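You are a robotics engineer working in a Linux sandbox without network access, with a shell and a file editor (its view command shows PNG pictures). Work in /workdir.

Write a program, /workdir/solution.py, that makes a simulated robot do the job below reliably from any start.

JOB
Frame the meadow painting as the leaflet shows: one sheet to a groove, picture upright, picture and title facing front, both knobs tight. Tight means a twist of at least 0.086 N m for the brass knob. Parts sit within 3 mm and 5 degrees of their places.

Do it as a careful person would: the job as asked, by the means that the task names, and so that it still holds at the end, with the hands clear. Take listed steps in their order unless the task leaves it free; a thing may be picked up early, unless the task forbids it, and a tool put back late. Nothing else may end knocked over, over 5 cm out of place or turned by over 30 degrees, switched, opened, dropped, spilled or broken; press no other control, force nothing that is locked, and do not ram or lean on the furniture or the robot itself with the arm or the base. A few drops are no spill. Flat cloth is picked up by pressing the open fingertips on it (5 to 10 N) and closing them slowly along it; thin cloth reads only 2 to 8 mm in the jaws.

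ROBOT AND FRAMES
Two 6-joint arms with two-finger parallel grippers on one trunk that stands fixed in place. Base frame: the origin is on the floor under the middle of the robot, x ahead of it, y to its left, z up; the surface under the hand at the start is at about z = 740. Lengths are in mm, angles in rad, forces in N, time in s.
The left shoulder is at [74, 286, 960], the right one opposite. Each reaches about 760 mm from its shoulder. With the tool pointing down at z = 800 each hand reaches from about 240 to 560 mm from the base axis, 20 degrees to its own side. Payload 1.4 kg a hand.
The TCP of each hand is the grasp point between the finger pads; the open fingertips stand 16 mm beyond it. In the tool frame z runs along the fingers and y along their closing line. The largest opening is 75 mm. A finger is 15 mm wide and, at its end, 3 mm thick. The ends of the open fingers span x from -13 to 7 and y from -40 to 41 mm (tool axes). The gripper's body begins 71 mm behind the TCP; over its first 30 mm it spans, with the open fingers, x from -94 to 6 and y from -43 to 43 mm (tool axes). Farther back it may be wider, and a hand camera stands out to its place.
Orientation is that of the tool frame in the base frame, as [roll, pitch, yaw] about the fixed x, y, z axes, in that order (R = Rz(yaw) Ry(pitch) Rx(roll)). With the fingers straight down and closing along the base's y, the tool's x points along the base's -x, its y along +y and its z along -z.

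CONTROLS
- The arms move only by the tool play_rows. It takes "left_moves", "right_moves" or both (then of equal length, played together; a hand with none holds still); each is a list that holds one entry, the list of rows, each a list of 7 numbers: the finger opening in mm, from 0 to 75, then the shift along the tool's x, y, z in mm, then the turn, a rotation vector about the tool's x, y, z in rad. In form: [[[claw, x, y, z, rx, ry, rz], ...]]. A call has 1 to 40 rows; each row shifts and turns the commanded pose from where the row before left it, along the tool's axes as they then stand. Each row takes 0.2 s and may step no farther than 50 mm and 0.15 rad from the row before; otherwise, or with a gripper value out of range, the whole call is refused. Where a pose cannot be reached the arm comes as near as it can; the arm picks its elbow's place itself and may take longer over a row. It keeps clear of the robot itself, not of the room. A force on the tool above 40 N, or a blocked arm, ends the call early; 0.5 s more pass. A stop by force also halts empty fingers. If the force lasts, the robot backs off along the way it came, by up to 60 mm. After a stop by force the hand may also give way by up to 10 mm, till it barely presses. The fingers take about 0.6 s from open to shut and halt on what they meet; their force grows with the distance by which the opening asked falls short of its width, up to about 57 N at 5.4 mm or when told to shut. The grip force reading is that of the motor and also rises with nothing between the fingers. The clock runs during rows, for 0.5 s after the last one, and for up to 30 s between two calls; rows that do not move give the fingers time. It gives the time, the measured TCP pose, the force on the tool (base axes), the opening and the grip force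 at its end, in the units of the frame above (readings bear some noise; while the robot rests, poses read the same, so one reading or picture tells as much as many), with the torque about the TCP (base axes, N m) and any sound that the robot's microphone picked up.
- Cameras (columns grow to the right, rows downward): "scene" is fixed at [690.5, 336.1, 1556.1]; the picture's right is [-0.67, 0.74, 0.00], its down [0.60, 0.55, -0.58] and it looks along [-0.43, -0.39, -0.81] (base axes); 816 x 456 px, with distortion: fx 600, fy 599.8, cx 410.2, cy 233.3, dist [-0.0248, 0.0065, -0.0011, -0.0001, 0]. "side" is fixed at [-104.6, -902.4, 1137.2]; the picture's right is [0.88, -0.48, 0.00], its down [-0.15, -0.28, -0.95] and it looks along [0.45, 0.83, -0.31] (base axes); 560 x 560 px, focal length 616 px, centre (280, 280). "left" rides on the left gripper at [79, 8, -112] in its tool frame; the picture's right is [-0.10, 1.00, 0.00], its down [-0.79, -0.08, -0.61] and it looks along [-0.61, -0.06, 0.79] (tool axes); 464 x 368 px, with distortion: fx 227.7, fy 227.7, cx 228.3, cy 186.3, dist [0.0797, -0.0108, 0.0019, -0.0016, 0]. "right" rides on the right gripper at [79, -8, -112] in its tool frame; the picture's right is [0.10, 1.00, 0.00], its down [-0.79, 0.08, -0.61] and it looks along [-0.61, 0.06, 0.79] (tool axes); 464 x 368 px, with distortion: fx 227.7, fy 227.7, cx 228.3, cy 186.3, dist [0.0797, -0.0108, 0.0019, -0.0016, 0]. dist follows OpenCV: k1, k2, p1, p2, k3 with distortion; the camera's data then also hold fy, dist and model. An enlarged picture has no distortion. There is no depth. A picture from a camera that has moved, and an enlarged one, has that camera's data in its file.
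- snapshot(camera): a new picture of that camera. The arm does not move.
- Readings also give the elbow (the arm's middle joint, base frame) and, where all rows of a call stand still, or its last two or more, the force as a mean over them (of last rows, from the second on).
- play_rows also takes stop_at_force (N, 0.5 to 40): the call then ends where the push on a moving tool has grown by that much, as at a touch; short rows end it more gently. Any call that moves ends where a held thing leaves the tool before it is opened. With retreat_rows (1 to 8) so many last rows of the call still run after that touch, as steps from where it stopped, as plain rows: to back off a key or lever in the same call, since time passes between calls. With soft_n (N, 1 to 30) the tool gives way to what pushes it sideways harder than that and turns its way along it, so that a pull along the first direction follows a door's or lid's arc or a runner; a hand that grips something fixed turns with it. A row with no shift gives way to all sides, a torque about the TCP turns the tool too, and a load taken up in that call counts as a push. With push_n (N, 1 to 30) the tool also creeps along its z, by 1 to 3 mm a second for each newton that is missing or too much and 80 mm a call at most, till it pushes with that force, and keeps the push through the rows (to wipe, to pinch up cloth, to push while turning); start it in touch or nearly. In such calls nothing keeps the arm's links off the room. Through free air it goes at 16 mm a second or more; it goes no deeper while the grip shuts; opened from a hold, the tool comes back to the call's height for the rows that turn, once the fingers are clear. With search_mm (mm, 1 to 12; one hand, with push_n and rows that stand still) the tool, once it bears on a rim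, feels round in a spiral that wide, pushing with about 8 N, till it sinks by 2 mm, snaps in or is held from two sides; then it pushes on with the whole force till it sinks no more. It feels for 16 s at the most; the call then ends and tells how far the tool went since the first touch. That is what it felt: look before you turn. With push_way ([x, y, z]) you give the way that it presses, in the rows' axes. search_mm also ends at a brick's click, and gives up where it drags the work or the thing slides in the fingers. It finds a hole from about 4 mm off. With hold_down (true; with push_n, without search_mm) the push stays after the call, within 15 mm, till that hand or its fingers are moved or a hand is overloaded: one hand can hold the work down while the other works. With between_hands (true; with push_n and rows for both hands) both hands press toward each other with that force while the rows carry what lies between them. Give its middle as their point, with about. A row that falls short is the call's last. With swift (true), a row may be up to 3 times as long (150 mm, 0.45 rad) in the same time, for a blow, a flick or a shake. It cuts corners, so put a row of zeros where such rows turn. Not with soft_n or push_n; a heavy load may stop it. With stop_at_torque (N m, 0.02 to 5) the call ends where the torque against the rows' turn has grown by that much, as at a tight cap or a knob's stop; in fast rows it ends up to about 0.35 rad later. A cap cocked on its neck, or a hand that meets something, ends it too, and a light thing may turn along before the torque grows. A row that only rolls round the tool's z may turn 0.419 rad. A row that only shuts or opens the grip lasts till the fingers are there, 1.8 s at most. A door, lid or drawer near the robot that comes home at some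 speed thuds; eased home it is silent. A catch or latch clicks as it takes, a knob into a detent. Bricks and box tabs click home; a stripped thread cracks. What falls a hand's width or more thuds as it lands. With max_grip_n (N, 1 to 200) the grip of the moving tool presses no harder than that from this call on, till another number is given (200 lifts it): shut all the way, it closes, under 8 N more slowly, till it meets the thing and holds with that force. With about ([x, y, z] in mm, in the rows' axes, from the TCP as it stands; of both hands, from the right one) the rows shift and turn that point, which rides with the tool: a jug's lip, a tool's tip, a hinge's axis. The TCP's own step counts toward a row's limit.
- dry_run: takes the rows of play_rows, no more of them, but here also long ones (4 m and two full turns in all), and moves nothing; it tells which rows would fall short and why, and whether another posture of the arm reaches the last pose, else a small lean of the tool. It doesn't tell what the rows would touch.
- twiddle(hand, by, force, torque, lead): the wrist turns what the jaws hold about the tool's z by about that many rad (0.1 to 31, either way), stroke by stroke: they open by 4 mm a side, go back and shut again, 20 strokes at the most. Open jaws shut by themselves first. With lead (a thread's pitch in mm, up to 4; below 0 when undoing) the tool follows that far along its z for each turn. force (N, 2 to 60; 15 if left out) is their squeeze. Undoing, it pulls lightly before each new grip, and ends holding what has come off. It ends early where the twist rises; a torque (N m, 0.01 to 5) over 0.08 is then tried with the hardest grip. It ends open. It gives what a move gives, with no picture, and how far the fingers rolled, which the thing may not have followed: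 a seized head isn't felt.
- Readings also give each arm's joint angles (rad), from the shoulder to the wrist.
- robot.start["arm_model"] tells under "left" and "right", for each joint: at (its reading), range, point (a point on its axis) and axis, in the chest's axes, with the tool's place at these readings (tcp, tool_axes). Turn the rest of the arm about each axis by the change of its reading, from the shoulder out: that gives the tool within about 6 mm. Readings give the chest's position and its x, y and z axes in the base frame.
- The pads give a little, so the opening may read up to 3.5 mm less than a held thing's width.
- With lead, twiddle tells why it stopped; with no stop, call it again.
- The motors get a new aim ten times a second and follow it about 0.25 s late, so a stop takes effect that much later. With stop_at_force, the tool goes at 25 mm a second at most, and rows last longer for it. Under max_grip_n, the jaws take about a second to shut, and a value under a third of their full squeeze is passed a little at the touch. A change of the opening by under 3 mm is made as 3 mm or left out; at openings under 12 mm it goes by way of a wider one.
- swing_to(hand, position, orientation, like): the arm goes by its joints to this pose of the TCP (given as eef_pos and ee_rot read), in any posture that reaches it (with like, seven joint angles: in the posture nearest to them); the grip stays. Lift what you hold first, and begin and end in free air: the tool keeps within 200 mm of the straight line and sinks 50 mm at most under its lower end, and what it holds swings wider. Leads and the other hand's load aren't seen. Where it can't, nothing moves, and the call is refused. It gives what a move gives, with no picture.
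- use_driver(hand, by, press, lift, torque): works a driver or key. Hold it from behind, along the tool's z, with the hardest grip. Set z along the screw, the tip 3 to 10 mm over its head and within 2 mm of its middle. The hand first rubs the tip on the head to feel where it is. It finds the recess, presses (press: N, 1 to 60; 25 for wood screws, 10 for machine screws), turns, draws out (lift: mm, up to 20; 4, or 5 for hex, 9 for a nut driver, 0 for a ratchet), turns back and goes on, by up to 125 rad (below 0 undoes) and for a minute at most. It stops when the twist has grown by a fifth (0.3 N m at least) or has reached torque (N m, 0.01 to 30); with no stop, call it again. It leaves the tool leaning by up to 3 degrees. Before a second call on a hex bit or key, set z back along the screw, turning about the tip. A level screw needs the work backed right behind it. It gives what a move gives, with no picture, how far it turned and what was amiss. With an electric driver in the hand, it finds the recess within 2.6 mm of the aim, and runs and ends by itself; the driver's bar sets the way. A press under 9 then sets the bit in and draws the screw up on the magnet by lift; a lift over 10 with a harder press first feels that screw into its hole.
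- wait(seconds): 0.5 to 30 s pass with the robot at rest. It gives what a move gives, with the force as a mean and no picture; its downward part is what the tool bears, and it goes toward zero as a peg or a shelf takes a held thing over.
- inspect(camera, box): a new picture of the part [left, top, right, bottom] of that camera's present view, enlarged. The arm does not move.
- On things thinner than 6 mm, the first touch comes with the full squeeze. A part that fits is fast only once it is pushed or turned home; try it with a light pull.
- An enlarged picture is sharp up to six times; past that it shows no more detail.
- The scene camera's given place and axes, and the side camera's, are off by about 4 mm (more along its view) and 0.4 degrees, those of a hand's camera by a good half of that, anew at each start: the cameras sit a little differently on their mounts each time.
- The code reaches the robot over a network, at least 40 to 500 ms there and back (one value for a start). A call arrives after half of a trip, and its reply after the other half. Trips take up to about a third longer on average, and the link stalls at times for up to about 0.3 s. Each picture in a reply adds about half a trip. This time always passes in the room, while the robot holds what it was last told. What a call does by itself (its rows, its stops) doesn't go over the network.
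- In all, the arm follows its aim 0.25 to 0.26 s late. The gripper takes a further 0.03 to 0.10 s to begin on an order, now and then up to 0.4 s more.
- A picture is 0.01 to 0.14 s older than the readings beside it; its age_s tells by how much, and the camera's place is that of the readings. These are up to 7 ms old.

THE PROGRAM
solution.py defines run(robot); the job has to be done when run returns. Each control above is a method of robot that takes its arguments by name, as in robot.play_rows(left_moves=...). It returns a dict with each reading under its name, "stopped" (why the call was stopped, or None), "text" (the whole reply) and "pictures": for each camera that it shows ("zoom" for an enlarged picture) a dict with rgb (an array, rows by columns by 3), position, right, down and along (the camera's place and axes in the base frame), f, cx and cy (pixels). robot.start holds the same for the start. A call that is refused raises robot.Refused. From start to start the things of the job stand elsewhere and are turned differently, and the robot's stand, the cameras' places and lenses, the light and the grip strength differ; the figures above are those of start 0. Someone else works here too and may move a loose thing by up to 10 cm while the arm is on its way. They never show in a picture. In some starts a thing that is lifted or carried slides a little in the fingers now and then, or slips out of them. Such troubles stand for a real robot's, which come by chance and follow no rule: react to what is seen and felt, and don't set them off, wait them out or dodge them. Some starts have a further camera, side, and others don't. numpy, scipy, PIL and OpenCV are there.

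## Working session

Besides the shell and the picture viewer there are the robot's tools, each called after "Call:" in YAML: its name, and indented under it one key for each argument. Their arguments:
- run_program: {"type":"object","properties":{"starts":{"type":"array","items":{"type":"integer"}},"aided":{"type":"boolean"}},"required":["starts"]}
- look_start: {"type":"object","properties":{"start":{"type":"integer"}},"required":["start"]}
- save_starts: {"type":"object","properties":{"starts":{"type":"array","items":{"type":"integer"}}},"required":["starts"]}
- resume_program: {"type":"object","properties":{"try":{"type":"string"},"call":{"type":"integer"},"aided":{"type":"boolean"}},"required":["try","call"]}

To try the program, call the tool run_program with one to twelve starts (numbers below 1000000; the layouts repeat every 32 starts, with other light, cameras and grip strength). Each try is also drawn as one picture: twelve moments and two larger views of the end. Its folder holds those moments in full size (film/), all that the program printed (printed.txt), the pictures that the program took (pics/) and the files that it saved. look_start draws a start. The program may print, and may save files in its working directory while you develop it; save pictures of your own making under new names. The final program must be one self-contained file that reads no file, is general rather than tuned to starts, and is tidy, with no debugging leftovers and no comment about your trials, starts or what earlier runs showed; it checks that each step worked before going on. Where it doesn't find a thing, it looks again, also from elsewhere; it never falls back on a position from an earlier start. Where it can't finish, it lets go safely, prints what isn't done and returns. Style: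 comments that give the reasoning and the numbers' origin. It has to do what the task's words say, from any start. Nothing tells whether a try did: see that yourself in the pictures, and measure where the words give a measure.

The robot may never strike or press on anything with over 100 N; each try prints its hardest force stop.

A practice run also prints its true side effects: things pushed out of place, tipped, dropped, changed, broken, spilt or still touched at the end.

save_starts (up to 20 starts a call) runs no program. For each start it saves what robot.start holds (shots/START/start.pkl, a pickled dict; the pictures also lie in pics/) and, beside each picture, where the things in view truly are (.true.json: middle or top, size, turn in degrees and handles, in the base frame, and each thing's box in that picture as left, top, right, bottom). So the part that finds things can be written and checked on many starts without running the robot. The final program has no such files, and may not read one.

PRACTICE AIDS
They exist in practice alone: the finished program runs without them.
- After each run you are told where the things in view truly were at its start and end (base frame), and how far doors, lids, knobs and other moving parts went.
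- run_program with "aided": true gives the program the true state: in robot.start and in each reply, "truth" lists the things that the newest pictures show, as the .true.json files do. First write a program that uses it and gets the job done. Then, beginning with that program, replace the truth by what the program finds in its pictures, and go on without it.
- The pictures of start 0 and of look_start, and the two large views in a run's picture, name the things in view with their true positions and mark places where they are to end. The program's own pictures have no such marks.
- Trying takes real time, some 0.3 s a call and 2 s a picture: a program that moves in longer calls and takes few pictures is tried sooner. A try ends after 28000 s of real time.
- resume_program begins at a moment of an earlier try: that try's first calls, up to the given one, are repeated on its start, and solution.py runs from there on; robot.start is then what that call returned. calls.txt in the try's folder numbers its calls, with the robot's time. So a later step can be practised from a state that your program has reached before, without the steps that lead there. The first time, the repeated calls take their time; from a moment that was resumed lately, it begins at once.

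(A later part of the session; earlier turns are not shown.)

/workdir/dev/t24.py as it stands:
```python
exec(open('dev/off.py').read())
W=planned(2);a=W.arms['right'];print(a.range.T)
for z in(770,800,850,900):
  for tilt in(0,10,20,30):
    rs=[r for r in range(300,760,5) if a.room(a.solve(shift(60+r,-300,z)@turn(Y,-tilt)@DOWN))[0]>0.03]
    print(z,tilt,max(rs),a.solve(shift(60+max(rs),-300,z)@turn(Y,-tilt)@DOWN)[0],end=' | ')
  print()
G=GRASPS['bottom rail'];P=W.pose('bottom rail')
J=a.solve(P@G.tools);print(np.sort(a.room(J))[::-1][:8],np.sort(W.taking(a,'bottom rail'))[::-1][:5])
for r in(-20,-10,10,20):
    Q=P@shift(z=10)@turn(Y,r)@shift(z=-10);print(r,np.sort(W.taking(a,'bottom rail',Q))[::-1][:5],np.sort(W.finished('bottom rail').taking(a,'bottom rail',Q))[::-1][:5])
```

```bash
cd /workdir; cat dev/src/c_vision.py; cat dev/src/c_wscan.py
```

```text
# ---------------------------------------------------------------------------
# Seeing: the edges of the shapes are fitted to the edges in the pictures
# ---------------------------------------------------------------------------

EDGE_FLOOR = 1.6  # tone per pixel; the wood's grain stays under it
EDGE_TRUST = 0.5  # weight of an edge point; neighbours share their errors, so it counts as 1.4 pixels of noise
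CREASE = 0.4  # an edge within a body's outline has its own colour on both sides, so it is faint and counts less
BINS = 12  # edges are sorted by direction


class Lens:
    """A camera without distortion, and its pose."""

    def __init__(self, data):
        # OpenCV counts from the middle of the first pixel, the cameras from its corner.
        self.f, self.middle = data["f"], np.array([data["cx"], data["cy"]]) - 0.5
        self.size, axes = np.array(data["rgb"].shape[1::-1]), np.c_[data["right"], data["down"], data["along"]]
        self.pose = frame(Rotation.from_matrix(axes).as_matrix(), data["position"])

    def at(self, pose):
        moved = copy.copy(self)
        moved.pose = pose
        return moved

    def pixels(self, points):
        """Where points show that are given in the camera's frame."""
        return self.middle + self.f * points[..., :2] / np.maximum(points[..., 2:], 1.0)

    def shows(self, points):
        pixels = self.pixels(points)
        return np.all((pixels >= 3) & (pixels <= self.size - 4), axis=-1) & (points[..., 2] > 0)


def gradients(tone):
    smooth = cv2.GaussianBlur(tone, (0, 0), 0.7)
    return np.array([cv2.Sobel(smooth, cv2.CV_32F, *way) / 8 for way in ((1, 0), (0, 1))])


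class Picture(Lens):
    """One picture, freed of distortion."""

    def __init__(self, data):
        super().__init__(data)
        self.rgb = np.ascontiguousarray(data["rgb"])
        if "dist" in data:
            def matrix(fy):
                return np.array([[self.f, 0, self.middle[0]], [0, fy, self.middle[1]], [0, 0, 1]])
            maps = cv2.initUndistortRectifyMap(matrix(data["fy"]), np.asarray(data["dist"], float), None,
                                               matrix(self.f), self.rgb.shape[1::-1], cv2.CV_32FC1)
            self.rgb = cv2.remap(self.rgb, *maps, cv2.INTER_CUBIC, borderMode=cv2.BORDER_REPLICATE)
        # The root of the brightness gives edges in the shade the same weight as those in the light.
        self.tone = cv2.GaussianBlur(np.sqrt(self.rgb.astype(np.float32) * 255), (0, 0), 0.8)
        self.explained = np.zeros(self.rgb.shape[:2], np.uint8)  # where edges do not count in a search

    def sample(self, pixels):
        pixels = pixels.astype(np.float32)
        return cv2.remap(self.tone, pixels[..., 0], pixels[..., 1], cv2.INTER_LINEAR, borderMode=cv2.BORDER_REPLICATE)

    def unchanged(self, earlier):
        """1 away from the edges that an earlier picture's tone lacks. Soft shadows come and go, but have no edges."""
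        present, change = (np.linalg.norm(gradients(tone), axis=(0, 3)) for tone in (self.tone, self.tone - earlier))
        new = (np.minimum(present, change) > 2 * EDGE_FLOOR) & (change > present / 2)
        return 1 - cv2.dilate(new.astype(np.uint8), np.ones((5, 5)))

    def plain(self, place):
        """1 away from all that is redder than what is round it and, at the distance of that place, under 60 mm wide."""
        red, _, blue = cv2.GaussianBlur(self.rgb.astype(np.float32) + 12, (0, 0), 1).transpose(2, 0, 1)
        size = int(60 * self.f / np.linalg.norm(place - self.pose[:3, 3])) | 1
        # In this measure the kit's wood and brass stand out by 0.5 from the table and by 0.25 from the board.
        redder = cv2.morphologyEx(np.log(red / blue), cv2.MORPH_TOPHAT, np.ones((size, size))) > 0.17
        return 1 - cv2.dilate(redder.astype(np.uint8), np.ones((7, 7)))

    def pass_over(self, mask, lens):
        """Leave out of searches what is marked in this mask of the lens's whole view."""
        scale = self.f / lens.f
        zoom = np.c_[scale * np.eye(2), self.middle - scale * lens.middle]
        self.explained |= cv2.warpAffine(mask, zoom, self.rgb.shape[1::-1])

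    def distances(self):
        """For each direction of the normal, every pixel's distance from the next such edge; 255 outside."""
        gx, gy = gradients(self.tone)
        xx, yy, xy = (gx * gx).sum(2), (gy * gy).sum(2), (gx * gy).sum(2)
        angle = 0.5 * np.arctan2(2 * xy, xx - yy)
        strength = np.sqrt(xx + yy)
        floor = max(EDGE_FLOOR, 2.5 * float(np.median(strength)))
        dx, dy = ((strength * f(angle) * 50).astype(np.int16) for f in (np.cos, np.sin))
        found = cv2.Canny(dx, dy, floor * 50, floor * 100, L2gradient=True) > 255 * self.explained
        maps = []
        for k in range(BINS):
            alike = found & (np.cos(2 * (angle - k * np.pi / BINS)) > np.cos(2 * 16 * DEG))
            faint, firm = (np.minimum(cv2.distanceTransform((~edges).astype(np.uint8), cv2.DIST_L2, 3), 254)
                           for edges in (alike, alike & (strength > 4 * floor)))
            # Faint lines are common and prove little, so even a hit on one counts as 1.3 pixels off.
            maps.append(np.pad(np.minimum(np.hypot(faint, 1.3), firm), 1, constant_values=255))
        return np.array(maps, np.float32)

    def nearness(self, u, v, angles, width):
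        """1 for a pixel on an edge with a normal at that angle, a half if it is `width` off."""
        u, v = (np.clip(w + 1.5, 0, size + 1).astype(int) for w, size in zip((u, v), self.size))
        far = self.distances[np.round(angles / np.pi * BINS).astype(int) % BINS, v, u]
        # A point that has left the picture speaks neither for nor against.
        return np.where(far == 255, 0.2, 1 / (1 + (far / width) ** 2))


def place(poses, chain):
    """A chain is a list of poses and names of poses, each given in the frame of the one before."""
    pose = np.eye(4)
    for link in chain:
        pose = pose @ (poses[link] if isinstance(link, str) else link)
    return pose


class View:
    """A picture, the chain of its camera, the bodies to fit (name: shape, chain) and those that only hide."""

    def __init__(self, picture, camera, bodies, screens=()):
        self.picture, self.camera, self.bodies, self.screens = picture, camera, bodies, list(screens)

    def trace(self, poses, spacing):
        """Pick points on all edges that this view should show."""
        picture, camera = self.picture, place(poses, self.camera)
        blockers = [(shape, inv(place(poses, chain)) @ camera, grow)
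                    for group, grow in ((self.bodies.values(), -0.15), (self.screens, 0.6)) for shape, chain in group]
        seen, normals, bodies = [], [], []
        for k, (shape, to_body, _) in enumerate(blockers[:len(self.bodies)]):
            ends = carry(inv(to_body), shape.outline(to_body[:3, 3]))
            ends = ends[ends[..., 2].min(axis=1) > 15]
            way = np.diff(picture.pixels(ends), axis=1)[:, 0]
            length = np.linalg.norm(way, axis=1)
            counts = np.where(length < 1.5, 0, np.clip(np.round(length / spacing), 1, 400)).astype(int)
            index = np.repeat(np.arange(len(ends)), counts)
            part = ((np.arange(len(index)) - (counts.cumsum() - counts)[index] + 0.5) / counts[index])[:, None]
            # Spaced evenly in the picture, not along the edge.
            part = part * ends[index, 0, 2:] / (part * ends[index, 0, 2:] + (1 - part) * ends[index, 1, 2:])
            seen.append(ends[index, 0] * (1 - part) + ends[index, 1] * part)
            normals.append(unit(way[index])[:, ::-1] * (1, -1))
            bodies.append(np.full(len(index), k))
        seen, normals, bodies = map(np.concatenate, (seen, normals, bodies))
        clear = picture.shows(seen)
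        for blocker, to_body, grow in blockers:
            clear[clear] = ~blocker.hides(carry(to_body, seen[clear]), to_body[:3, 3], grow)
        self.seen, self.normals, bodies = seen[clear], normals[clear], bodies[clear]
        self.names, self.weights, self.points = np.array(list(self.bodies))[bodies], np.ones(len(bodies)), {}
        for k, (name, (shape, to_body, _)) in enumerate(zip(self.bodies, blockers)):
            own, aside = self.seen[bodies == k], 0.4 * np.pad(self.normals[bodies == k], ((0, 0), (0, 1)))
            within = [shape.hides(carry(to_body, 1.5 * (own + side * aside)), to_body[:3, 3], 0) for side in (-1, 1)]
            self.points[name] = carry(to_body, own)
            self.weights[bodies == k] = np.where(within[0] & within[1], CREASE, 1)

    def project(self, poses):
        to_camera = inv(place(poses, self.camera))
        return self.picture.pixels(np.concatenate(
            [carry(to_camera @ place(poses, chain), self.points[name]) for name, (_, chain) in self.bodies.items()]))

    def match(self, reach):
        """Offset along the normal from each traced point to the most fitting edge, and that edge's worth."""
        if not len(self.seen):
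            return np.zeros(0), np.zeros(0)
        steps = np.arange(-2 * reach - 2, 2 * reach + 2.1, 0.5)
        across = self.picture.pixels(self.seen)[:, None] + steps[:, None] * self.normals[:, None]
        along = self.normals[:, None, ::-1] * (1, -1)
        tone = np.mean([self.picture.sample(across + t * along) for t in (-2, -1, 0, 1, 2)], axis=0)
        slope = np.linalg.norm(tone[:, 2:] - tone[:, :-2], axis=2)
        before, at, after = slope[:, :-2], slope[:, 1:-1], slope[:, 2:]
        steps = steps[2:-2]
        worth = at ** 2 / (at ** 2 + (2 * EDGE_FLOOR) ** 2)
        score = np.where((at >= before) & (at > after), worth * at ** 0.25, 0) * np.exp(-0.5 * (steps / reach) ** 2)
        row, best = np.arange(len(score)), score.argmax(axis=1)
        bend = np.minimum(before - 2 * at + after, -1e-6)[row, best]
        offset = steps[best] + 0.5 * np.clip(0.5 * (before - after)[row, best] / bend, -1, 1)
        return offset, np.where(score[row, best] > 0, worth[row, best], 0)

    def insight(self, poses, name, spots, found=False):
        """For each spot, what this view tells of how one body lies to the others there, as an inverse covariance.

        That is by the edges that should show, or only by those that are `found` in the picture.
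        """
        self.trace(poses, 4)
        # An edge fixes a body across the plane through itself and the eye; 10 mm of it do so to 0.4 mm.
        camera, weights = place(poses, self.camera), self.weights * 4 * self.seen[:, 2] / self.picture.f * 0.6
        planes = unit(np.c_[self.normals, -(self.normals * self.seen[:, :2]).sum(axis=1) / self.seen[:, 2]])
        planes = planes @ camera[:3, :3].T
        if found:
            weights = weights * lies_on(*self.match(1.2))
        weights = weights * np.exp(-0.5 * (cdist(spots, carry(camera, self.seen)) / 28) ** 2)
        doubts = [np.linalg.inv(np.einsum("sn,ni,nj->sij", weights * pick, planes, planes) + 1e-4 * np.eye(3))
                  for pick in (self.names == name, self.names != name)]
        return np.linalg.inv(sum(doubts) + 0.25 ** 2 * np.eye(3))  # the shapes are true to about 0.25 mm


def lies_on(offset, worth):
    return (np.abs(offset) < 1.0) & (worth > 0.3)


class Fit:
    """Finds the free poses at which the views' bodies lie on the pictures' edges.

    `free` gives for each such pose the square root of its covariance, so that
    the unknowns z count in standard deviations and |z|^2 is their prior.
    """

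    def __init__(self, poses, free, views):
        self.prior, self.views = poses, views
        self.free = {name: root[:, np.abs(root).any(axis=0)] for name, root in free.items()}
        ends = np.cumsum([0] + [root.shape[1] for root in self.free.values()])
        self.slots = {name: slice(a, b) for name, a, b in zip(self.free, ends, ends[1:])}
        self.z = np.zeros(ends[-1])
        self.covariance = np.eye(ends[-1])
        self.bodies = list(dict.fromkeys(name for view in views for name in view.bodies))
        self.count, self.total = dict.fromkeys(self.bodies, 0), dict.fromkeys(self.bodies, 0)  # points found and sought

    def __getitem__(self, name):
            return self.prior[name]
        return self.prior[name] @ twist(self.free[name] @ self.z[self.slots[name]])

    def poses(self):
        return {name: self[name] for name in self.prior}

    def rates(self, view, spacing):
        """Trace a view; how the pixels of its points move with z."""
        poses = self.poses()
        view.trace(poses, spacing)
        pixels = view.project(poses)
        rates = np.zeros((len(pixels), 2, len(self.z)))
        links = {link for chain in (view.camera, *(chain for _, chain in view.bodies.values()))
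                 for link in chain if isinstance(link, str)}
        for name in links & set(self.free):
            for k, column in enumerate(self.free[name].T, self.slots[name].start):
                rates[..., k] = (view.project({**poses, name: poses[name] @ twist(1e-3 * column)}) - pixels) / 1e-3
        return rates

    def search(self, views, names, samples=3000):
        """Anneal a swarm of guesses for these bodies, from the doubt that is left down to about two pixels."""
        random, root, voters = np.random.default_rng(0), np.linalg.cholesky(self.covariance), []
        for view in views:
            rates = self.rates(view, 5) @ root
            # A small body gets as many votes as a large one.
            shares = sum((view.names == name) / max(view.weights[view.names == name].sum(), 1) for name in names)
            pick = random.random(len(rates)) < view.weights * shares * 300 / len(names) / len(views)
            angles = np.arctan2(*view.normals[pick].T[::-1])
            voters.append((view.picture, view.picture.pixels(view.seen[pick]), angles, rates[pick]))
        rates = np.concatenate([rates for *_, rates in voters])
        if len(rates) < 6:
            return
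        _, sizes, modes = np.linalg.svd(rates.reshape(-1, len(self.z)) / np.sqrt(len(rates)), full_matrices=False)
        # Only the ways of moving that show in these pictures are tried.
        sizes, modes = sizes[:max(1, np.sum(sizes > 0.2))], modes[:max(1, np.sum(sizes > 0.2))]

        def scores(swarm, width):
            near = [picture.nearness(*(pixels[:, k] + swarm @ (modes @ moves[:, k].T) for k in (0, 1)), angles, width)
                    for picture, pixels, angles, moves in voters]
            return np.concatenate(near, axis=1).mean(axis=1) - 0.004 * (swarm ** 2).sum(axis=1)

        swarm = 1.2 * random.standard_normal((3 * samples, len(sizes))) * (np.arange(3 * samples) > 0)[:, None]
        width = max(2.0, sizes[0] / 7)
        for left in range(int(np.log(width / 1.5) / np.log(1.45)) + 2, -1, -1):
            ranked = swarm[np.argsort(-scores(swarm, width))]
            # Guesses that are nearly alike count once, so that rival solutions stay alive.
            cells = np.round(ranked[:samples // 2] * sizes / (2 * width))
            best = ranked[np.sort(np.unique(cells, axis=0, return_index=True)[1])[:8 + 8 * left]]
            stride = np.minimum(0.6, width / np.maximum(sizes, 1e-6))
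            noise = random.standard_normal((samples, len(sizes))) * stride * random.uniform(0.2, 1.2, (samples, 1))
            swarm = np.r_[best, best[random.integers(len(best), size=samples)] + noise]
            width = max(1.5, width / 1.45)
        self.z = self.z + root @ (best[0] @ modes)

    def refine(self, views, names, reaches=(3, 2, 1.5, 1.2)):
        """Robust Gauss-Newton steps on the distances from these bodies' points to the nearest edges."""
        for reach in reaches:
            rate = np.concatenate([np.einsum("nkd,nk->nd", self.rates(view, 6), view.normals) for view in views])
            offset, worth = np.concatenate([view.match(reach) for view in views], axis=1)
            bodies, step = np.concatenate([view.names for view in views]), np.zeros(len(self.z))
            trust = EDGE_TRUST * worth * np.concatenate([view.weights for view in views]) * np.isin(bodies, names)
            for _ in range(6):
                weight = trust / (1 + ((offset - rate @ step) / (0.5 * reach)) ** 2) ** 2
                information = np.eye(len(step)) + rate.T @ (rate * weight[:, None])
                step = np.linalg.solve(information, rate.T @ (weight * offset) - self.z)
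            self.z = self.z + step
        self.covariance = np.linalg.inv(information)
        self.rate, self.found = rate, lies_on(offset - rate @ step, worth)
        for name in names:
            self.count[name], self.total[name] = int(self.found[bodies == name].sum()), int((bodies == name).sum())
        return self

    def solve(self, last=None):
        """Take in the views one by one. The body `last` is only sought after that, in all of them at once."""
        first = [name for name in self.bodies if name != last]
        for k, view in enumerate(self.views if first else ()):
            self.search([view], first)
            if last or view is not self.views[-1]:
                self.refine(self.views[:k + 1], first, (3, 1.5))
        if last:
            self.search(self.views, [last])
        return self.refine(self.views, self.bodies)

    def support(self, *names):
        """The share of these bodies' edge points that were found."""
        return sum(self.count[name] for name in names) / max(1, sum(self.total[name] for name in names))

    def score(self):
        """Each body earns up to 60 for the share of its edges that were found."""
        return sum(self.support(name) * min(count, 60) for name, count in self.count.items()) - 0.1 * self.z @ self.z

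    def least_support(self, name, credit=0):
        """The share found of the edges that hold a body in the direction where that share is lowest.

        In each direction, so many points are credited as found beforehand.
        """
        shifts = np.flatnonzero(self.free[name][:3].any(axis=1))  # those that are in doubt
        ways = (self.rate[:, self.slots[name]] @ np.linalg.pinv(self.free[name]))[:, shifts]
        ways, alike = ways / (np.linalg.norm(ways, axis=1, keepdims=True) + 1e-6), np.eye(len(shifts))
        found, sought = ways[self.found].T @ ways[self.found], ways.T @ ways
        return eigh(found + credit * alike, sought + (credit + 0.1) * alike)[0][0]

    def evidence(self):
        """About the log of the fit's odds: nine in ten true edge points are found, and three in ten false ones."""
        return sum(count - 2 * (self.total[name] - count) for name, count in self.count.items())

    def sees(self, *names):
        """Whether bodies are there. On floor boards, up to six in ten of a small one's points find an edge anyway."""
        share = 0.55 if names[0] in FAINT else 0.7
        return sum(self.count[name] for name in names) >= 15 and self.support(*names) > share

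    def misses(self, *names, share=0.45):
        """Whether bodies should show and do not."""
        return sum(self.total[name] for name in names) >= 15 and self.support(*names) < share

    def root(self, name):
        """Square root of the covariance that is left for a free pose."""
        slot = self.slots[name]
        return self.free[name] @ np.linalg.cholesky(self.covariance[slot, slot])


# ---------------------------------------------------------------------------
# Seeking a body that may be anywhere
# ---------------------------------------------------------------------------

SIGHTS = unit(np.random.default_rng(0).standard_normal((400, 3)))  # about 10 degrees apart


@functools.lru_cache(maxsize=None)
def sketches(shape, count=72):
    """For each of the sights, points spread over the edges that show from there, and those edges' directions."""
    random, found = np.random.default_rng(0), []
    for sight in SIGHTS:
        eye = shape.corners.mean(axis=0) + 700 * sight
        edges = shape.outline(eye)
        ways = edges[:, 1] - edges[:, 0]
        ends = np.r_[0, np.linalg.norm(np.cross(ways, sight), axis=1).cumsum()]
        part, edge = np.modf(np.interp(np.linspace(0, ends[-1], 6 * count + 2)[1:-1], ends, np.arange(len(ends))))
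        points, ways = edges[edge.astype(int), 0] + part[:, None] * ways[edge.astype(int)], ways[edge.astype(int)]
        shown = np.r_[np.flatnonzero(~shape.hides(points, eye)), 0]
        pick = random.permutation(shown[np.linspace(0, len(shown) - 1, count, endpoint=False).astype(int)])
        found.append(np.r_[points[pick], unit(ways[pick])])
    return np.array(found, np.float32).reshape(len(SIGHTS), 2, count, 3)


@functools.lru_cache(maxsize=None)
def rests(shape):
    """The poses in which a body lies still on level ground, with its middle over the origin."""
    def steady(pose):
        """It tips over if its middle is not well above the lowest face, or is high above a small one."""
        corners = carry(pose, shape.corners)
        base = corners[corners[:, 2] < corners[:, 2].min() + 0.1, :2]
        return ConvexHull(base, qhull_options="QJ").equations[:, 2].max() < 0.2 * corners[:, 2].min()

    centred = shift(*-shape.bound.middles[0])
    if shape.balls:
        # A knob stands, lies on its collar, or lies on both its collar and its ball.
        poses = [turn(X, angle) @ centred for angle in (0, 90, 113)]
    else:
        downs = unit(np.unique(ConvexHull(shape.corners).equations.round(3), axis=0)[:, :3] + 1e-6)
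        poses = filter(steady, frame(rot(unit(np.cross(downs, -Z)) * np.arccos(-downs[:, 2:]))) @ centred)
    return np.array([shift(z=-carry(pose, shape.corners)[:, 2].min()) @ pose for pose in poses])


def tumbles(shape, pose, count=300000):
    """Poses of a body near this one: merely shifted, or aslant against or across things as high as the foot."""
    random, reach, middle = np.random.default_rng(0), max(25, shape.bound.radii / 2), carry(pose, shape.centroid)
    sizes = np.r_[np.ptp(shape.corners, axis=0) / 4 + 2, [4 * DEG] * 3]
    shifted = pose @ twist(random.normal(0, sizes, (count // 10, 6)))
    tilts = frame(rot(random.normal(0, 12 * DEG, (1000, 3)))) @ random.choice(rests(shape), 1000)
    tilts[:, :3, 3] -= carry(tilts, [shape.centroid])[:, 0] * (1, 1, 0)
    tilts[:, 2, 3] -= carry(tilts, shape.corners)[..., 2].min(axis=1)
    spots = random.uniform((*middle[:2] - reach, TABLE_Z - 4), (*middle[:2] + reach, FOOT_Z + 4), (count, 3))
    turns = rot(random.uniform(0, 2 * np.pi, (count, 1)) * Z)
    return np.concatenate([shifted, frame(turns, spots) @ random.choice(tilts, count)], dtype=np.float32)


def likeness(picture, shape, poses, blur, count=None):
    """For each pose, the share of the body's edges that have one of the picture's within about `blur` mm."""
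    if len(poses) > 4000:
        return np.concatenate([likeness(picture, shape, part, blur, count)
                               for part in np.array_split(poses, len(poses) // 3000 + 1)])
    seen = (inv(picture.pose) @ poses).astype(np.float32)
    middles = carry(seen, [shape.corners.mean(axis=0)])
    sketch = sketches(shape)[((-middles @ seen[:, :3, :3])[:, 0] @ SIGHTS.T).argmax(axis=1), :, :count]
    turned = np.ascontiguousarray(np.moveaxis(sketch @ np.swapaxes(seen[:, None, :3, :3], -1, -2), (1, 3), (0, 1)))
    (x, y, z), (dx, dy, dz) = turned[0] + seen[:, :3, 3].T[..., None], turned[1]
    z = np.maximum(z, 1)
    u, v = (w / z * float(picture.f) + float(middle) for w, middle in zip((x, y), picture.middle))
    width = np.maximum(blur * picture.f / np.maximum(middles[..., 2], 1), 1.2).astype(np.float32)
    return picture.nearness(u, v, np.arctan2(x * dz - z * dx, z * dy - y * dz), width).mean(axis=1)


def scan(pictures, shape, guesses, step, keep=4, tumbled=False):
    """The most likely poses of a body, best first, from guesses about `step` mm apart.

    Unless it has tumbled, it keeps the guesses' heights and leans.
    """
    def ranked(poses, *how):
        return poses[np.argsort(-sum(likeness(picture, shape, poses, *how) for picture in pictures))]

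    def busy(picture):
        """Most guesses lie on the bare table, with no edge anywhere near their middles."""
        seen = carry(inv(picture.pose), guesses[:, :3, :3] @ middle + guesses[:, :3, 3])
        u, v = np.clip(picture.pixels(seen) + 1.5, 0, picture.size + 1).astype(int).T
        return picture.distances.min(axis=0)[v, u] < np.minimum((2 + radius / 5) * picture.f / seen[:, 2], 250)

    random, middle = np.random.default_rng(0), shape.corners.mean(axis=0)
    radii = np.linalg.norm(np.cross(shape.corners - middle, np.eye(3)[:, None]), axis=2).max(axis=1)  # about its axes
    radius = np.linalg.norm(shape.corners - middle, axis=1).max()
    poses = guesses[np.any([busy(picture) for picture in pictures], axis=0)]
    if not len(poses):
        return []
    poses = ranked(poses, 0.7 * step, 20)[:6000]
    for blur, rivals in zip(step * np.array([0.7, 0.5, 0.35, 0.22, 0.14]), (150, 80, 40, 20, keep)):
        poses = ranked(poses, blur)
        # Guesses that are nearly alike count once, so that rival solutions stay alive.
        marks, best = carry(poses, middle + radius * np.eye(3)).reshape(-1, 9), []
        left = np.arange(len(poses))
        while len(left) and len(best) < rivals:
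            best.append(poses[left[0]])
            left = left[np.abs(marks[left] - marks[left[0]]).max(axis=1) > 1.5 * step]
        poses = np.repeat(best, 6000 // len(best), axis=0)
        shifts, spins = random.standard_normal((2, len(poses), 3)) * blur * random.uniform(0, 1.2, (len(poses), 1))
        turns = rot(1.5 * (np.einsum("nij,nj->ni", poses[:, :3, :3], spins / radii) if tumbled else spins * Z / radius))
        pivots = carry(poses, [middle])[:, 0]
        poses = frame(turns, pivots + shifts * (1, 1, tumbled) - np.einsum("nij,nj->ni", turns, pivots)) @ poses
    return best
```

```bash
cd /workdir; cat dev/logic.py; cat dev/off.py; cat dev/mp.py; cat /tmp/t24.py; ls runs/048_start25 | head; cat runs/048_start25/printed.txt
```

```text
# whole job on a perfect kinematic robot without vision: python dev/logic.py N...
exec(open('dev/off.py').read())
import traceback
class Dry(Fitter):
    def explore(s): pass
    def look(s,*a,**k): pass
    def measure(s,*a): pass
    def locate(s,n): s.lost.discard(n)
    def close_on(s,arm,name,g): s.robot.width[arm.hand]=g.widths[0]-.8;super().close_on(arm,name,g)
    def knob_gap(s,arm,name): s.robot.width[arm.hand]=17;s.poses[name][2,3]=max(TOP_Z,s.poses[name][2,3]-1.5);return s.poses[name][2,3]-TOP_Z
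    def above(s,name): return max(super().above(name),0)
for _n in('take','hand_over','set_down','fit_part','screw','withdraw'):
    def f(s,*a,_n=_n):
        s.robot.steps.append(_n[:4]+''.join(':'+(x.hand[0] if isinstance(x,Arm) else sh(x)) for x in a if isinstance(x,(Arm,str))));return getattr(Fitter,_n)(s,*a)
    setattr(Dry,_n,f)
class Fake2(Fake):
    def play_rows(s,**k):
        r=super().play_rows(**k)
        for h,a in s.W.arms.items():
            if a.claw==0: r[h+'_gripper_width']=s.width[h];r[h+'_ft_torque']=[0,0,.2]
        return r
for n in map(int,sys.argv[1:]):
    R=Fake2(n);R.steps=[];R.width=dict(left=18,right=18);W=truth_bench(Dry(R),all_truth(n));R.W=W;W.lost.clear();t=time.time()
    if n in LEAF: x,y,a=LEAF[n];W.put('leaflet',W.pose('foot')@level(x,y,TABLE_Z-FOOT_Z,a))
    exec(os.environ.get('PRE',''))
    try:
        for a in W.arms.values(): W.park(a)
        W.work();[W.finish(a) for a in W.arms.values()];res='OK'+str(W.undone())
    except Exception as e: res='FAIL '+(str(e) if isinstance(e,Trouble) else traceback.format_exc()[-700:])
    print(n,res,f'{time.time()-t:.0f}s calls {R.calls} rows {R.rows}',' '.join(x for x in R.steps if x[:4] not in('take','fit_','scre')),flush=True)
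# offline harness: exec(open('dev/off.py').read())
import glob,os
os.environ['OPENBLAS_NUM_THREADS']=os.environ['OMP_NUM_THREADS']='1'
for _f in sorted(glob.glob('/workdir/dev/src/[a-z]_*.py'))+['/workdir/dev/dv.py']: exec(compile(open(_f).read(),_f,'exec'))
class Fake:
    class Refused(Exception): pass
    def __init__(s,n):
        s.start=pickle.load(open(f'/workdir/shots/{n}/start.pkl','rb'));s.W=None;s.calls=0;s.rows=0
    def play_rows(s,left_moves=None,right_moves=None,**k):
        r={'stopped':None};s.calls+=1
        for h,m in(('left',left_moves),('right',right_moves)):
            a=s.W.arms[h];T=a.aim;w=a.claw
            for row in (m[0] if m else []):
                assert np.linalg.norm(row[1:4])<=50 and np.linalg.norm(row[4:])<=0.15,row
                s.rows+=1;T=T@twist(np.array(row[1:]))
            r.update({h+'_eef_pos':T[:3,3],h+'_ee_rot':Rotation.from_matrix(T[:3,:3]).as_euler('xyz'),h+'_gripper_width':w,h+'_contact_force':[0,0,0],h+'_ft_torque':[0,0,0],h+'_grip_force':0})
        return r
def rundir(r,s): return sorted(glob.glob(f'/workdir/runs/*{r}_start{s}'))[-1]
def load_look(r,s,k):
    """-> W, views, doubts, truth"""
    d,doubts,pics,now=pickle.load(open(f'{rundir(r,s)}/L{k:03d}.pkl','rb'));W=set_state(d,None);views=[]
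    keep={h:(a.joints,a.slack) for h,a in W.arms.items()}
    for p in pics:
        T=p['pose'];P=Picture(dict(rgb=cv2.imdecode(p['png'],1),f=p['f'],cx=p['middle'][0]+.5,cy=p['middle'][1]+.5,position=T[:3,3],right=T[:3,0],down=T[:3,1],along=T[:3,2]))
        cam,names,eye,arms=p['how']
        for h,(j,sl) in arms.items(): W.arms[h].joints,W.arms[h].slack=j,sl
        views.append(W.view(cam,P,names,eye));views[-1].how=p["how"]
    for h,(j,sl) in keep.items(): W.arms[h].joints,W.arms[h].slack=j,sl
    return W,views,doubts,now
LEAF={2:(153,10,-12),3:(115,-27,-19),5:(140,52,3),9:(151,4,10),16:(147,14,3)}
def planned(n):
    R=Fake(n);T=all_truth(n);W=truth_bench(Fitter(R),T);R.W=W;W.lost.clear()
    if n in LEAF: x,y,a=LEAF[n];W.put('leaflet',W.pose('foot')@level(x,y,TABLE_Z-FOOT_Z,a))
    for a in W.arms.values(): a.joints=a.goal=a.inverse(PARKED[a.hand])[0];a.aim=PARKED[a.hand]
    g=W.foot_goal()
    if not unhandy(W.pose('foot'))<max(unhandy(g)+.5,1): W.put('foot',g)
    return W
def st(r,s,c): return set_state(pickle.load(open(f'{rundir(r,s)}/state_{c}.pkl','rb'))[0],None)
def load_pic(W,r,s,c,hand):
    f=glob.glob(f'{rundir(r,s)}/pics/{c:03d}_*.json');f=[x for x in f if 'true' not in x][0];d=json.load(open(f));d['rgb']=cv2.imread(f[:-4]+'png')[...,::-1]
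    P=Picture(d);a=W.arms[hand];a.slack=np.eye(4);a.joints=a.inverse(P.pose@inv(a.eye))[0];P.pose=W.lens(hand).pose;return P
# mp.py RUNDIR cols width call... -> m0.png of saved pics
import sys,glob,cv2,numpy as np
d,cols,w=sys.argv[1],int(sys.argv[2]),int(sys.argv[3]);T=[]
for c in sys.argv[4:]:
    f=[x for x in glob.glob(f'{d}/pics/{int(c):03d}_*.png')][0];im=cv2.imread(f);h=int(w*.8)
    s=min(w/im.shape[1],h/im.shape[0]);im=cv2.resize(im,None,fx=s,fy=s,interpolation=cv2.INTER_AREA);t=np.zeros((h,w,3),np.uint8);t[:im.shape[0],:im.shape[1]]=im[:h,:w]
    cv2.putText(t,c,(3,14),0,.5,(0,0,255),2);T.append(t)
T+=[0*T[0]]*(-len(T)%cols);cv2.imwrite('m0.png',np.vstack([np.hstack(T[k:k+cols]) for k in range(0,len(T),cols)]))
exec(open('dev/off.py').read())
W=planned(24);print(six(W.pose('foot')))
name='meadow painting';L=W.finished(name)
for a in L.arms.values():
    t=L.taking(a,name);f=L.fitting(a,name).max(axis=0);print(a.hand,'take',t.max().round(2),(t>0).sum(),'fit',f.max().round(2),(f>0).sum())
    for k in np.argsort(-t)[:4]: print('   ',t[k].round(2),six(GRASPS[name].tools[k]).round())
a=L.arms['left'];g=GRASPS[name];P=L.pose(name)
steps=[shift(z=LIFT)@P@g.tools,P@g.tools,P@g.tools@shift(z=-16),P@g.tools@shift(z=-32)]
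J=a.solve(np.concatenate(steps)).reshape(4,-1,6);room=a.room(J).min(axis=0)
for k in np.argsort(-room)[:25]:
    gaps={n:round(float(min((SHAPES[n].gap(carry(inv(L.pose(n)),m[:,6:]))-r[6:]).min() for m,r in [a.balls(J[:,k],hand_balls(32))])),1) for n in L.known() if n!=name}
    print(room[k].round(2),six(g.tools[k]).round(),{sh(n):v for n,v in gaps.items() if v<5})
print(a.range.round(2))
for k in np.argsort(-room)[:8]: print(J[:,k].round(2).tolist())
for n in range(26):
    W=planned(n);r=[]
    for name in SHEETS+POSTS+['top rail']+KNOBS:
        L=W.finished(name);r.append(max(L.taking(a,name).max() for a in L.arms.values()))
    print(n,'rack',six(W.pose('rack'))[[0,1,5]].round(),'board',six(W.pose('board'))[[0,1,5]].round(),'foot',six(W.pose('foot'))[[0,1,5]].round(),np.round(r,2))
calls.txt
film
film.png
pics
printed.txt
solution.py
Trouble: the first knob did not go in.
Trouble: the title block is not where it should be.
Trouble: the title block is nowhere to be seen.
Trouble: the title block is nowhere to be seen.
Trouble: the title block is nowhere to be seen.
Trouble: the title block is nowhere to be seen.
The painting is framed.
```

```bash
cd /workdir; grep -nE '^(12[89][0-9]|13[0-9][0-9]) ' runs/048_start25/calls.txt | cut -c1-150 | head -70; ls runs/048_start25/pics | awk -F_ '$1>1280' | grep png | tr '\n' ' '; python dev/mp.py runs/048_start25 3 520 1299 1306 1308 1317 1319 1292
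```

```text
1280:1280 2429.8 s inspect
1281:1281 2430.3 s inspect
1282:1282 2430.5 s inspect
1283:1283 2434.8 s play_rows
1284:1284 2434.9 s inspect
1285:1285 2438.4 s play_rows
1286:1286 2438.6 s inspect
1287:1287 2446.3 s play_rows
1288:1288 2446.5 s inspect
1289:1289 2450.5 s play_rows
1290:1290 2450.6 s inspect
1291:1291 2457.4 s play_rows
1292:1292 2457.5 s inspect
1293:1293 2461.5 s play_rows
1294:1294 2461.6 s inspect
1295:1295 2469.8 s play_rows
1296:1296 2469.9 s inspect
1297:1297 2474.2 s play_rows
1298:1298 2474.3 s inspect
1299:1299 2481.4 s play_rows
1300:1300 2481.5 s snapshot
1301:1301 2484.7 s play_rows
1302:1302 2484.8 s inspect
1303:1303 2489.6 s play_rows
1304:1304 2489.7 s inspect
1305:1305 2498.7 s play_rows
1306:1306 2498.8 s snapshot
1307:1307 2502.2 s play_rows
1308:1308 2502.3 s inspect
1309:1309 2512.3 s play_rows
1310:1310 2512.4 s inspect
1311:1311 2518.4 s play_rows
1312:1312 2518.5 s inspect
1313:1313 2524.1 s play_rows
1314:1314 2524.2 s inspect
1315:1315 2549.1 s play_rows
1316:1316 2549.2 s inspect
1317:1317 2557.0 s play_rows
1318:1318 2557.1 s inspect
1319:1319 2562.5 s play_rows
1320:1320 2562.6 s snapshot
1321:1321 2567.1 s play_rows
1322:1322 2567.2 s inspect
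1323:1323 2570.5 s play_rows
1324:1324 2570.6 s inspect
1325:1325 2577.0 s play_rows
1326:1326 2577.1 s inspect
1327:1327 2583.5 s play_rows
1328:1328 2583.6 s inspect
1329:1329 2591.5 s play_rows
1330:1330 2591.6 s inspect
1331:1331 2596.4 s play_rows
1332:1332 2596.5 s inspect
1333:1333 2604.9 s play_rows
1334:1334 2605.0 s inspect
1335:1335 2609.9 s play_rows
1336:1336 2610.0 s inspect
1337:1337 2616.3 s play_rows
1338:1338 2616.4 s inspect
1339:1339 2621.9 s play_rows
1340:1340 2622.0 s inspect
1341:1341 2627.5 s play_rows
1342:1342 2627.6 s inspect
1343:1343 2648.8 s play_rows
1344:1344 2648.9 s inspect
1345:1345 2653.0 s play_rows
1346:1346 2654.4 s play_rows
1347:1347 2660.5 s play_rows
1348:1348 2660.6 s inspect
1349:1349 2664.8 s play_rows
1282_zoom.png 1284_zoom.png 1286_zoom.png 1288_zoom.png 1292_zoom.png 1299_left.png 1306_zoom.png 1308_zoom.png 1312_scene.png 1313_side.png 1314_zoom.png 1315_zoom.png 1317_zoom.png 1319_zoom.png 1321_scene.png 1322_side.png 1323_zoom.png 1324_zoom.png 1325_zoom.png 1326_zoom.png 1327_zoom.png 1328_zoom.png 1329_zoom.png 1330_zoom.png 1331_zoom.png 1332_zoom.png 1333_zoom.png 1334_zoom.png 1335_zoom.png 1336_zoom.png 1337_zoom.png 1338_zoom.png 1339_zoom.png 1340_zoom.png 1341_zoom.png 1342_zoom.png 1343_zoom.png 1344_zoom.png 1345_zoom.png 1346_zoom.png 1348_zoom.png 1350_zoom.png 1352_zoom.png 1354_zoom.png 1356_zoom.png 1358_zoom.png 1360_zoom.png 1362_zoom.png 1364_right.png 1366_zoom.png 1368_zoom.png 1370_right.png 1372_zoom.png 1374_zoom.png 1376_zoom.png 1378_zoom.png 1381_zoom.png 1383_zoom.png 1385_left.png 1387_zoom.png 1389_zoom.png 1391_zoom.png 1393_zoom.png 1395_zoom.png 1397_zoom.png 1399_zoom.png 1401_zoom.png 1403_zoom.png 1405_zoom.png 1407_zoom.png 1409_zoom.png 1413_zoom.png 1415_zoom.png 1418_scene.png 1419_side.png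 1420_zoom.png 1421_zoom.png 1423_zoom.png 1425_zoom.png 1427_scene.png 1428_side.png 1429_zoom.png 1430_zoom.png 1431_zoom.png 1432_zoom.png 1433_zoom.png 1434_zoom.png 1435_zoom.png 1436_zoom.png 1437_zoom.png 1438_zoom.png 1439_zoom.png 1440_zoom.png 1441_zoom.png 1442_zoom.png 1443_zoom.png 1444_zoom.png 1445_zoom.png 1446_zoom.png 1447_zoom.png 1448_zoom.png 1449_zoom.png 1450_zoom.png 1451_zoom.png 1452_zoom.png 1454_zoom.png 1456_zoom.png 1458_zoom.png 1460_zoom.png 1462_zoom.png 1464_zoom.png 1466_zoom.png 1468_zoom.png 1470_zoom.png 1472_zoom.png 1474_zoom.png 1476_zoom.png 1478_zoom.png 1480_right.png 1482_right.png 1484_right.png 1486_right.png 1488_right.png 1492_zoom.png 1494_zoom.png 1496_left.png 1498_zoom.png 1500_zoom.png 1502_zoom.png 1504_left.png 1506_zoom.png 1508_zoom.png 1511_zoom.png 1513_zoom.png 1516_zoom.png 1518_zoom.png 1520_zoom.png 1522_zoom.png 1524_zoom.png 1526_zoom.png 1529_zoom.png 1532_zoom.png 1534_zoom.png 1536_zoom.png 1540_zoom.png 1542_zoom.png 1545_scene.png 1546_side.png 1547_zoom.png 1548_zoom.png 1550_zoom.png 1552_zoom.png 1554_scene.png 1555_side.png 1556_zoom.png 1557_zoom.png 1558_zoom.png 1559_zoom.png 1560_zoom.png 1561_zoom.png 1562_zoom.png 1563_zoom.png 1564_zoom.png 1565_zoom.png 1566_zoom.png 1567_zoom.png 1568_zoom.png 1569_zoom.png 1570_zoom.png 1571_zoom.png 1572_zoom.png 1573_zoom.png 1574_zoom.png 1575_zoom.png 1576_zoom.png 1577_zoom.png 1578_zoom.png 1579_zoom.png 1581_zoom.png 1583_zoom.png 1585_zoom.png 1587_zoom.png 1589_zoom.png 1591_zoom.png 1593_zoom.png 1595_zoom.png 1597_zoom.png 1599_zoom.png 1601_zoom.png 1603_zoom.png 1605_zoom.png 1607_zoom.png 1609_zoom.png 1611_zoom.png 1613_zoom.png 1615_right.png 1617_zoom.png 1619_zoom.png 1621_zoom.png 1623_right.png 1625_zoom.png 1627_zoom.png 1630_left.png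 1632_zoom.png 1634_zoom.png 1636_zoom.png 1638_left.png 1640_zoom.png 1642_zoom.png 1644_zoom.png 1646_zoom.png 1648_zoom.png 1650_zoom.png 1652_zoom.png 1654_zoom.png 1656_zoom.png 1658_zoom.png 1662_zoom.png 1664_zoom.png 1667_scene.png 1668_side.png 1669_zoom.png 1670_zoom.png 1672_zoom.png 1674_zoom.png 1677_zoom.png 1684_zoom.png 1685_zoom.png 1686_zoom.png 1688_zoom.png 1692_zoom.png 1693_zoom.png 1694_zoom.png 1696_zoom.png 1698_zoom.png 1706_zoom.png 1707_zoom.png 1708_zoom.png 
```

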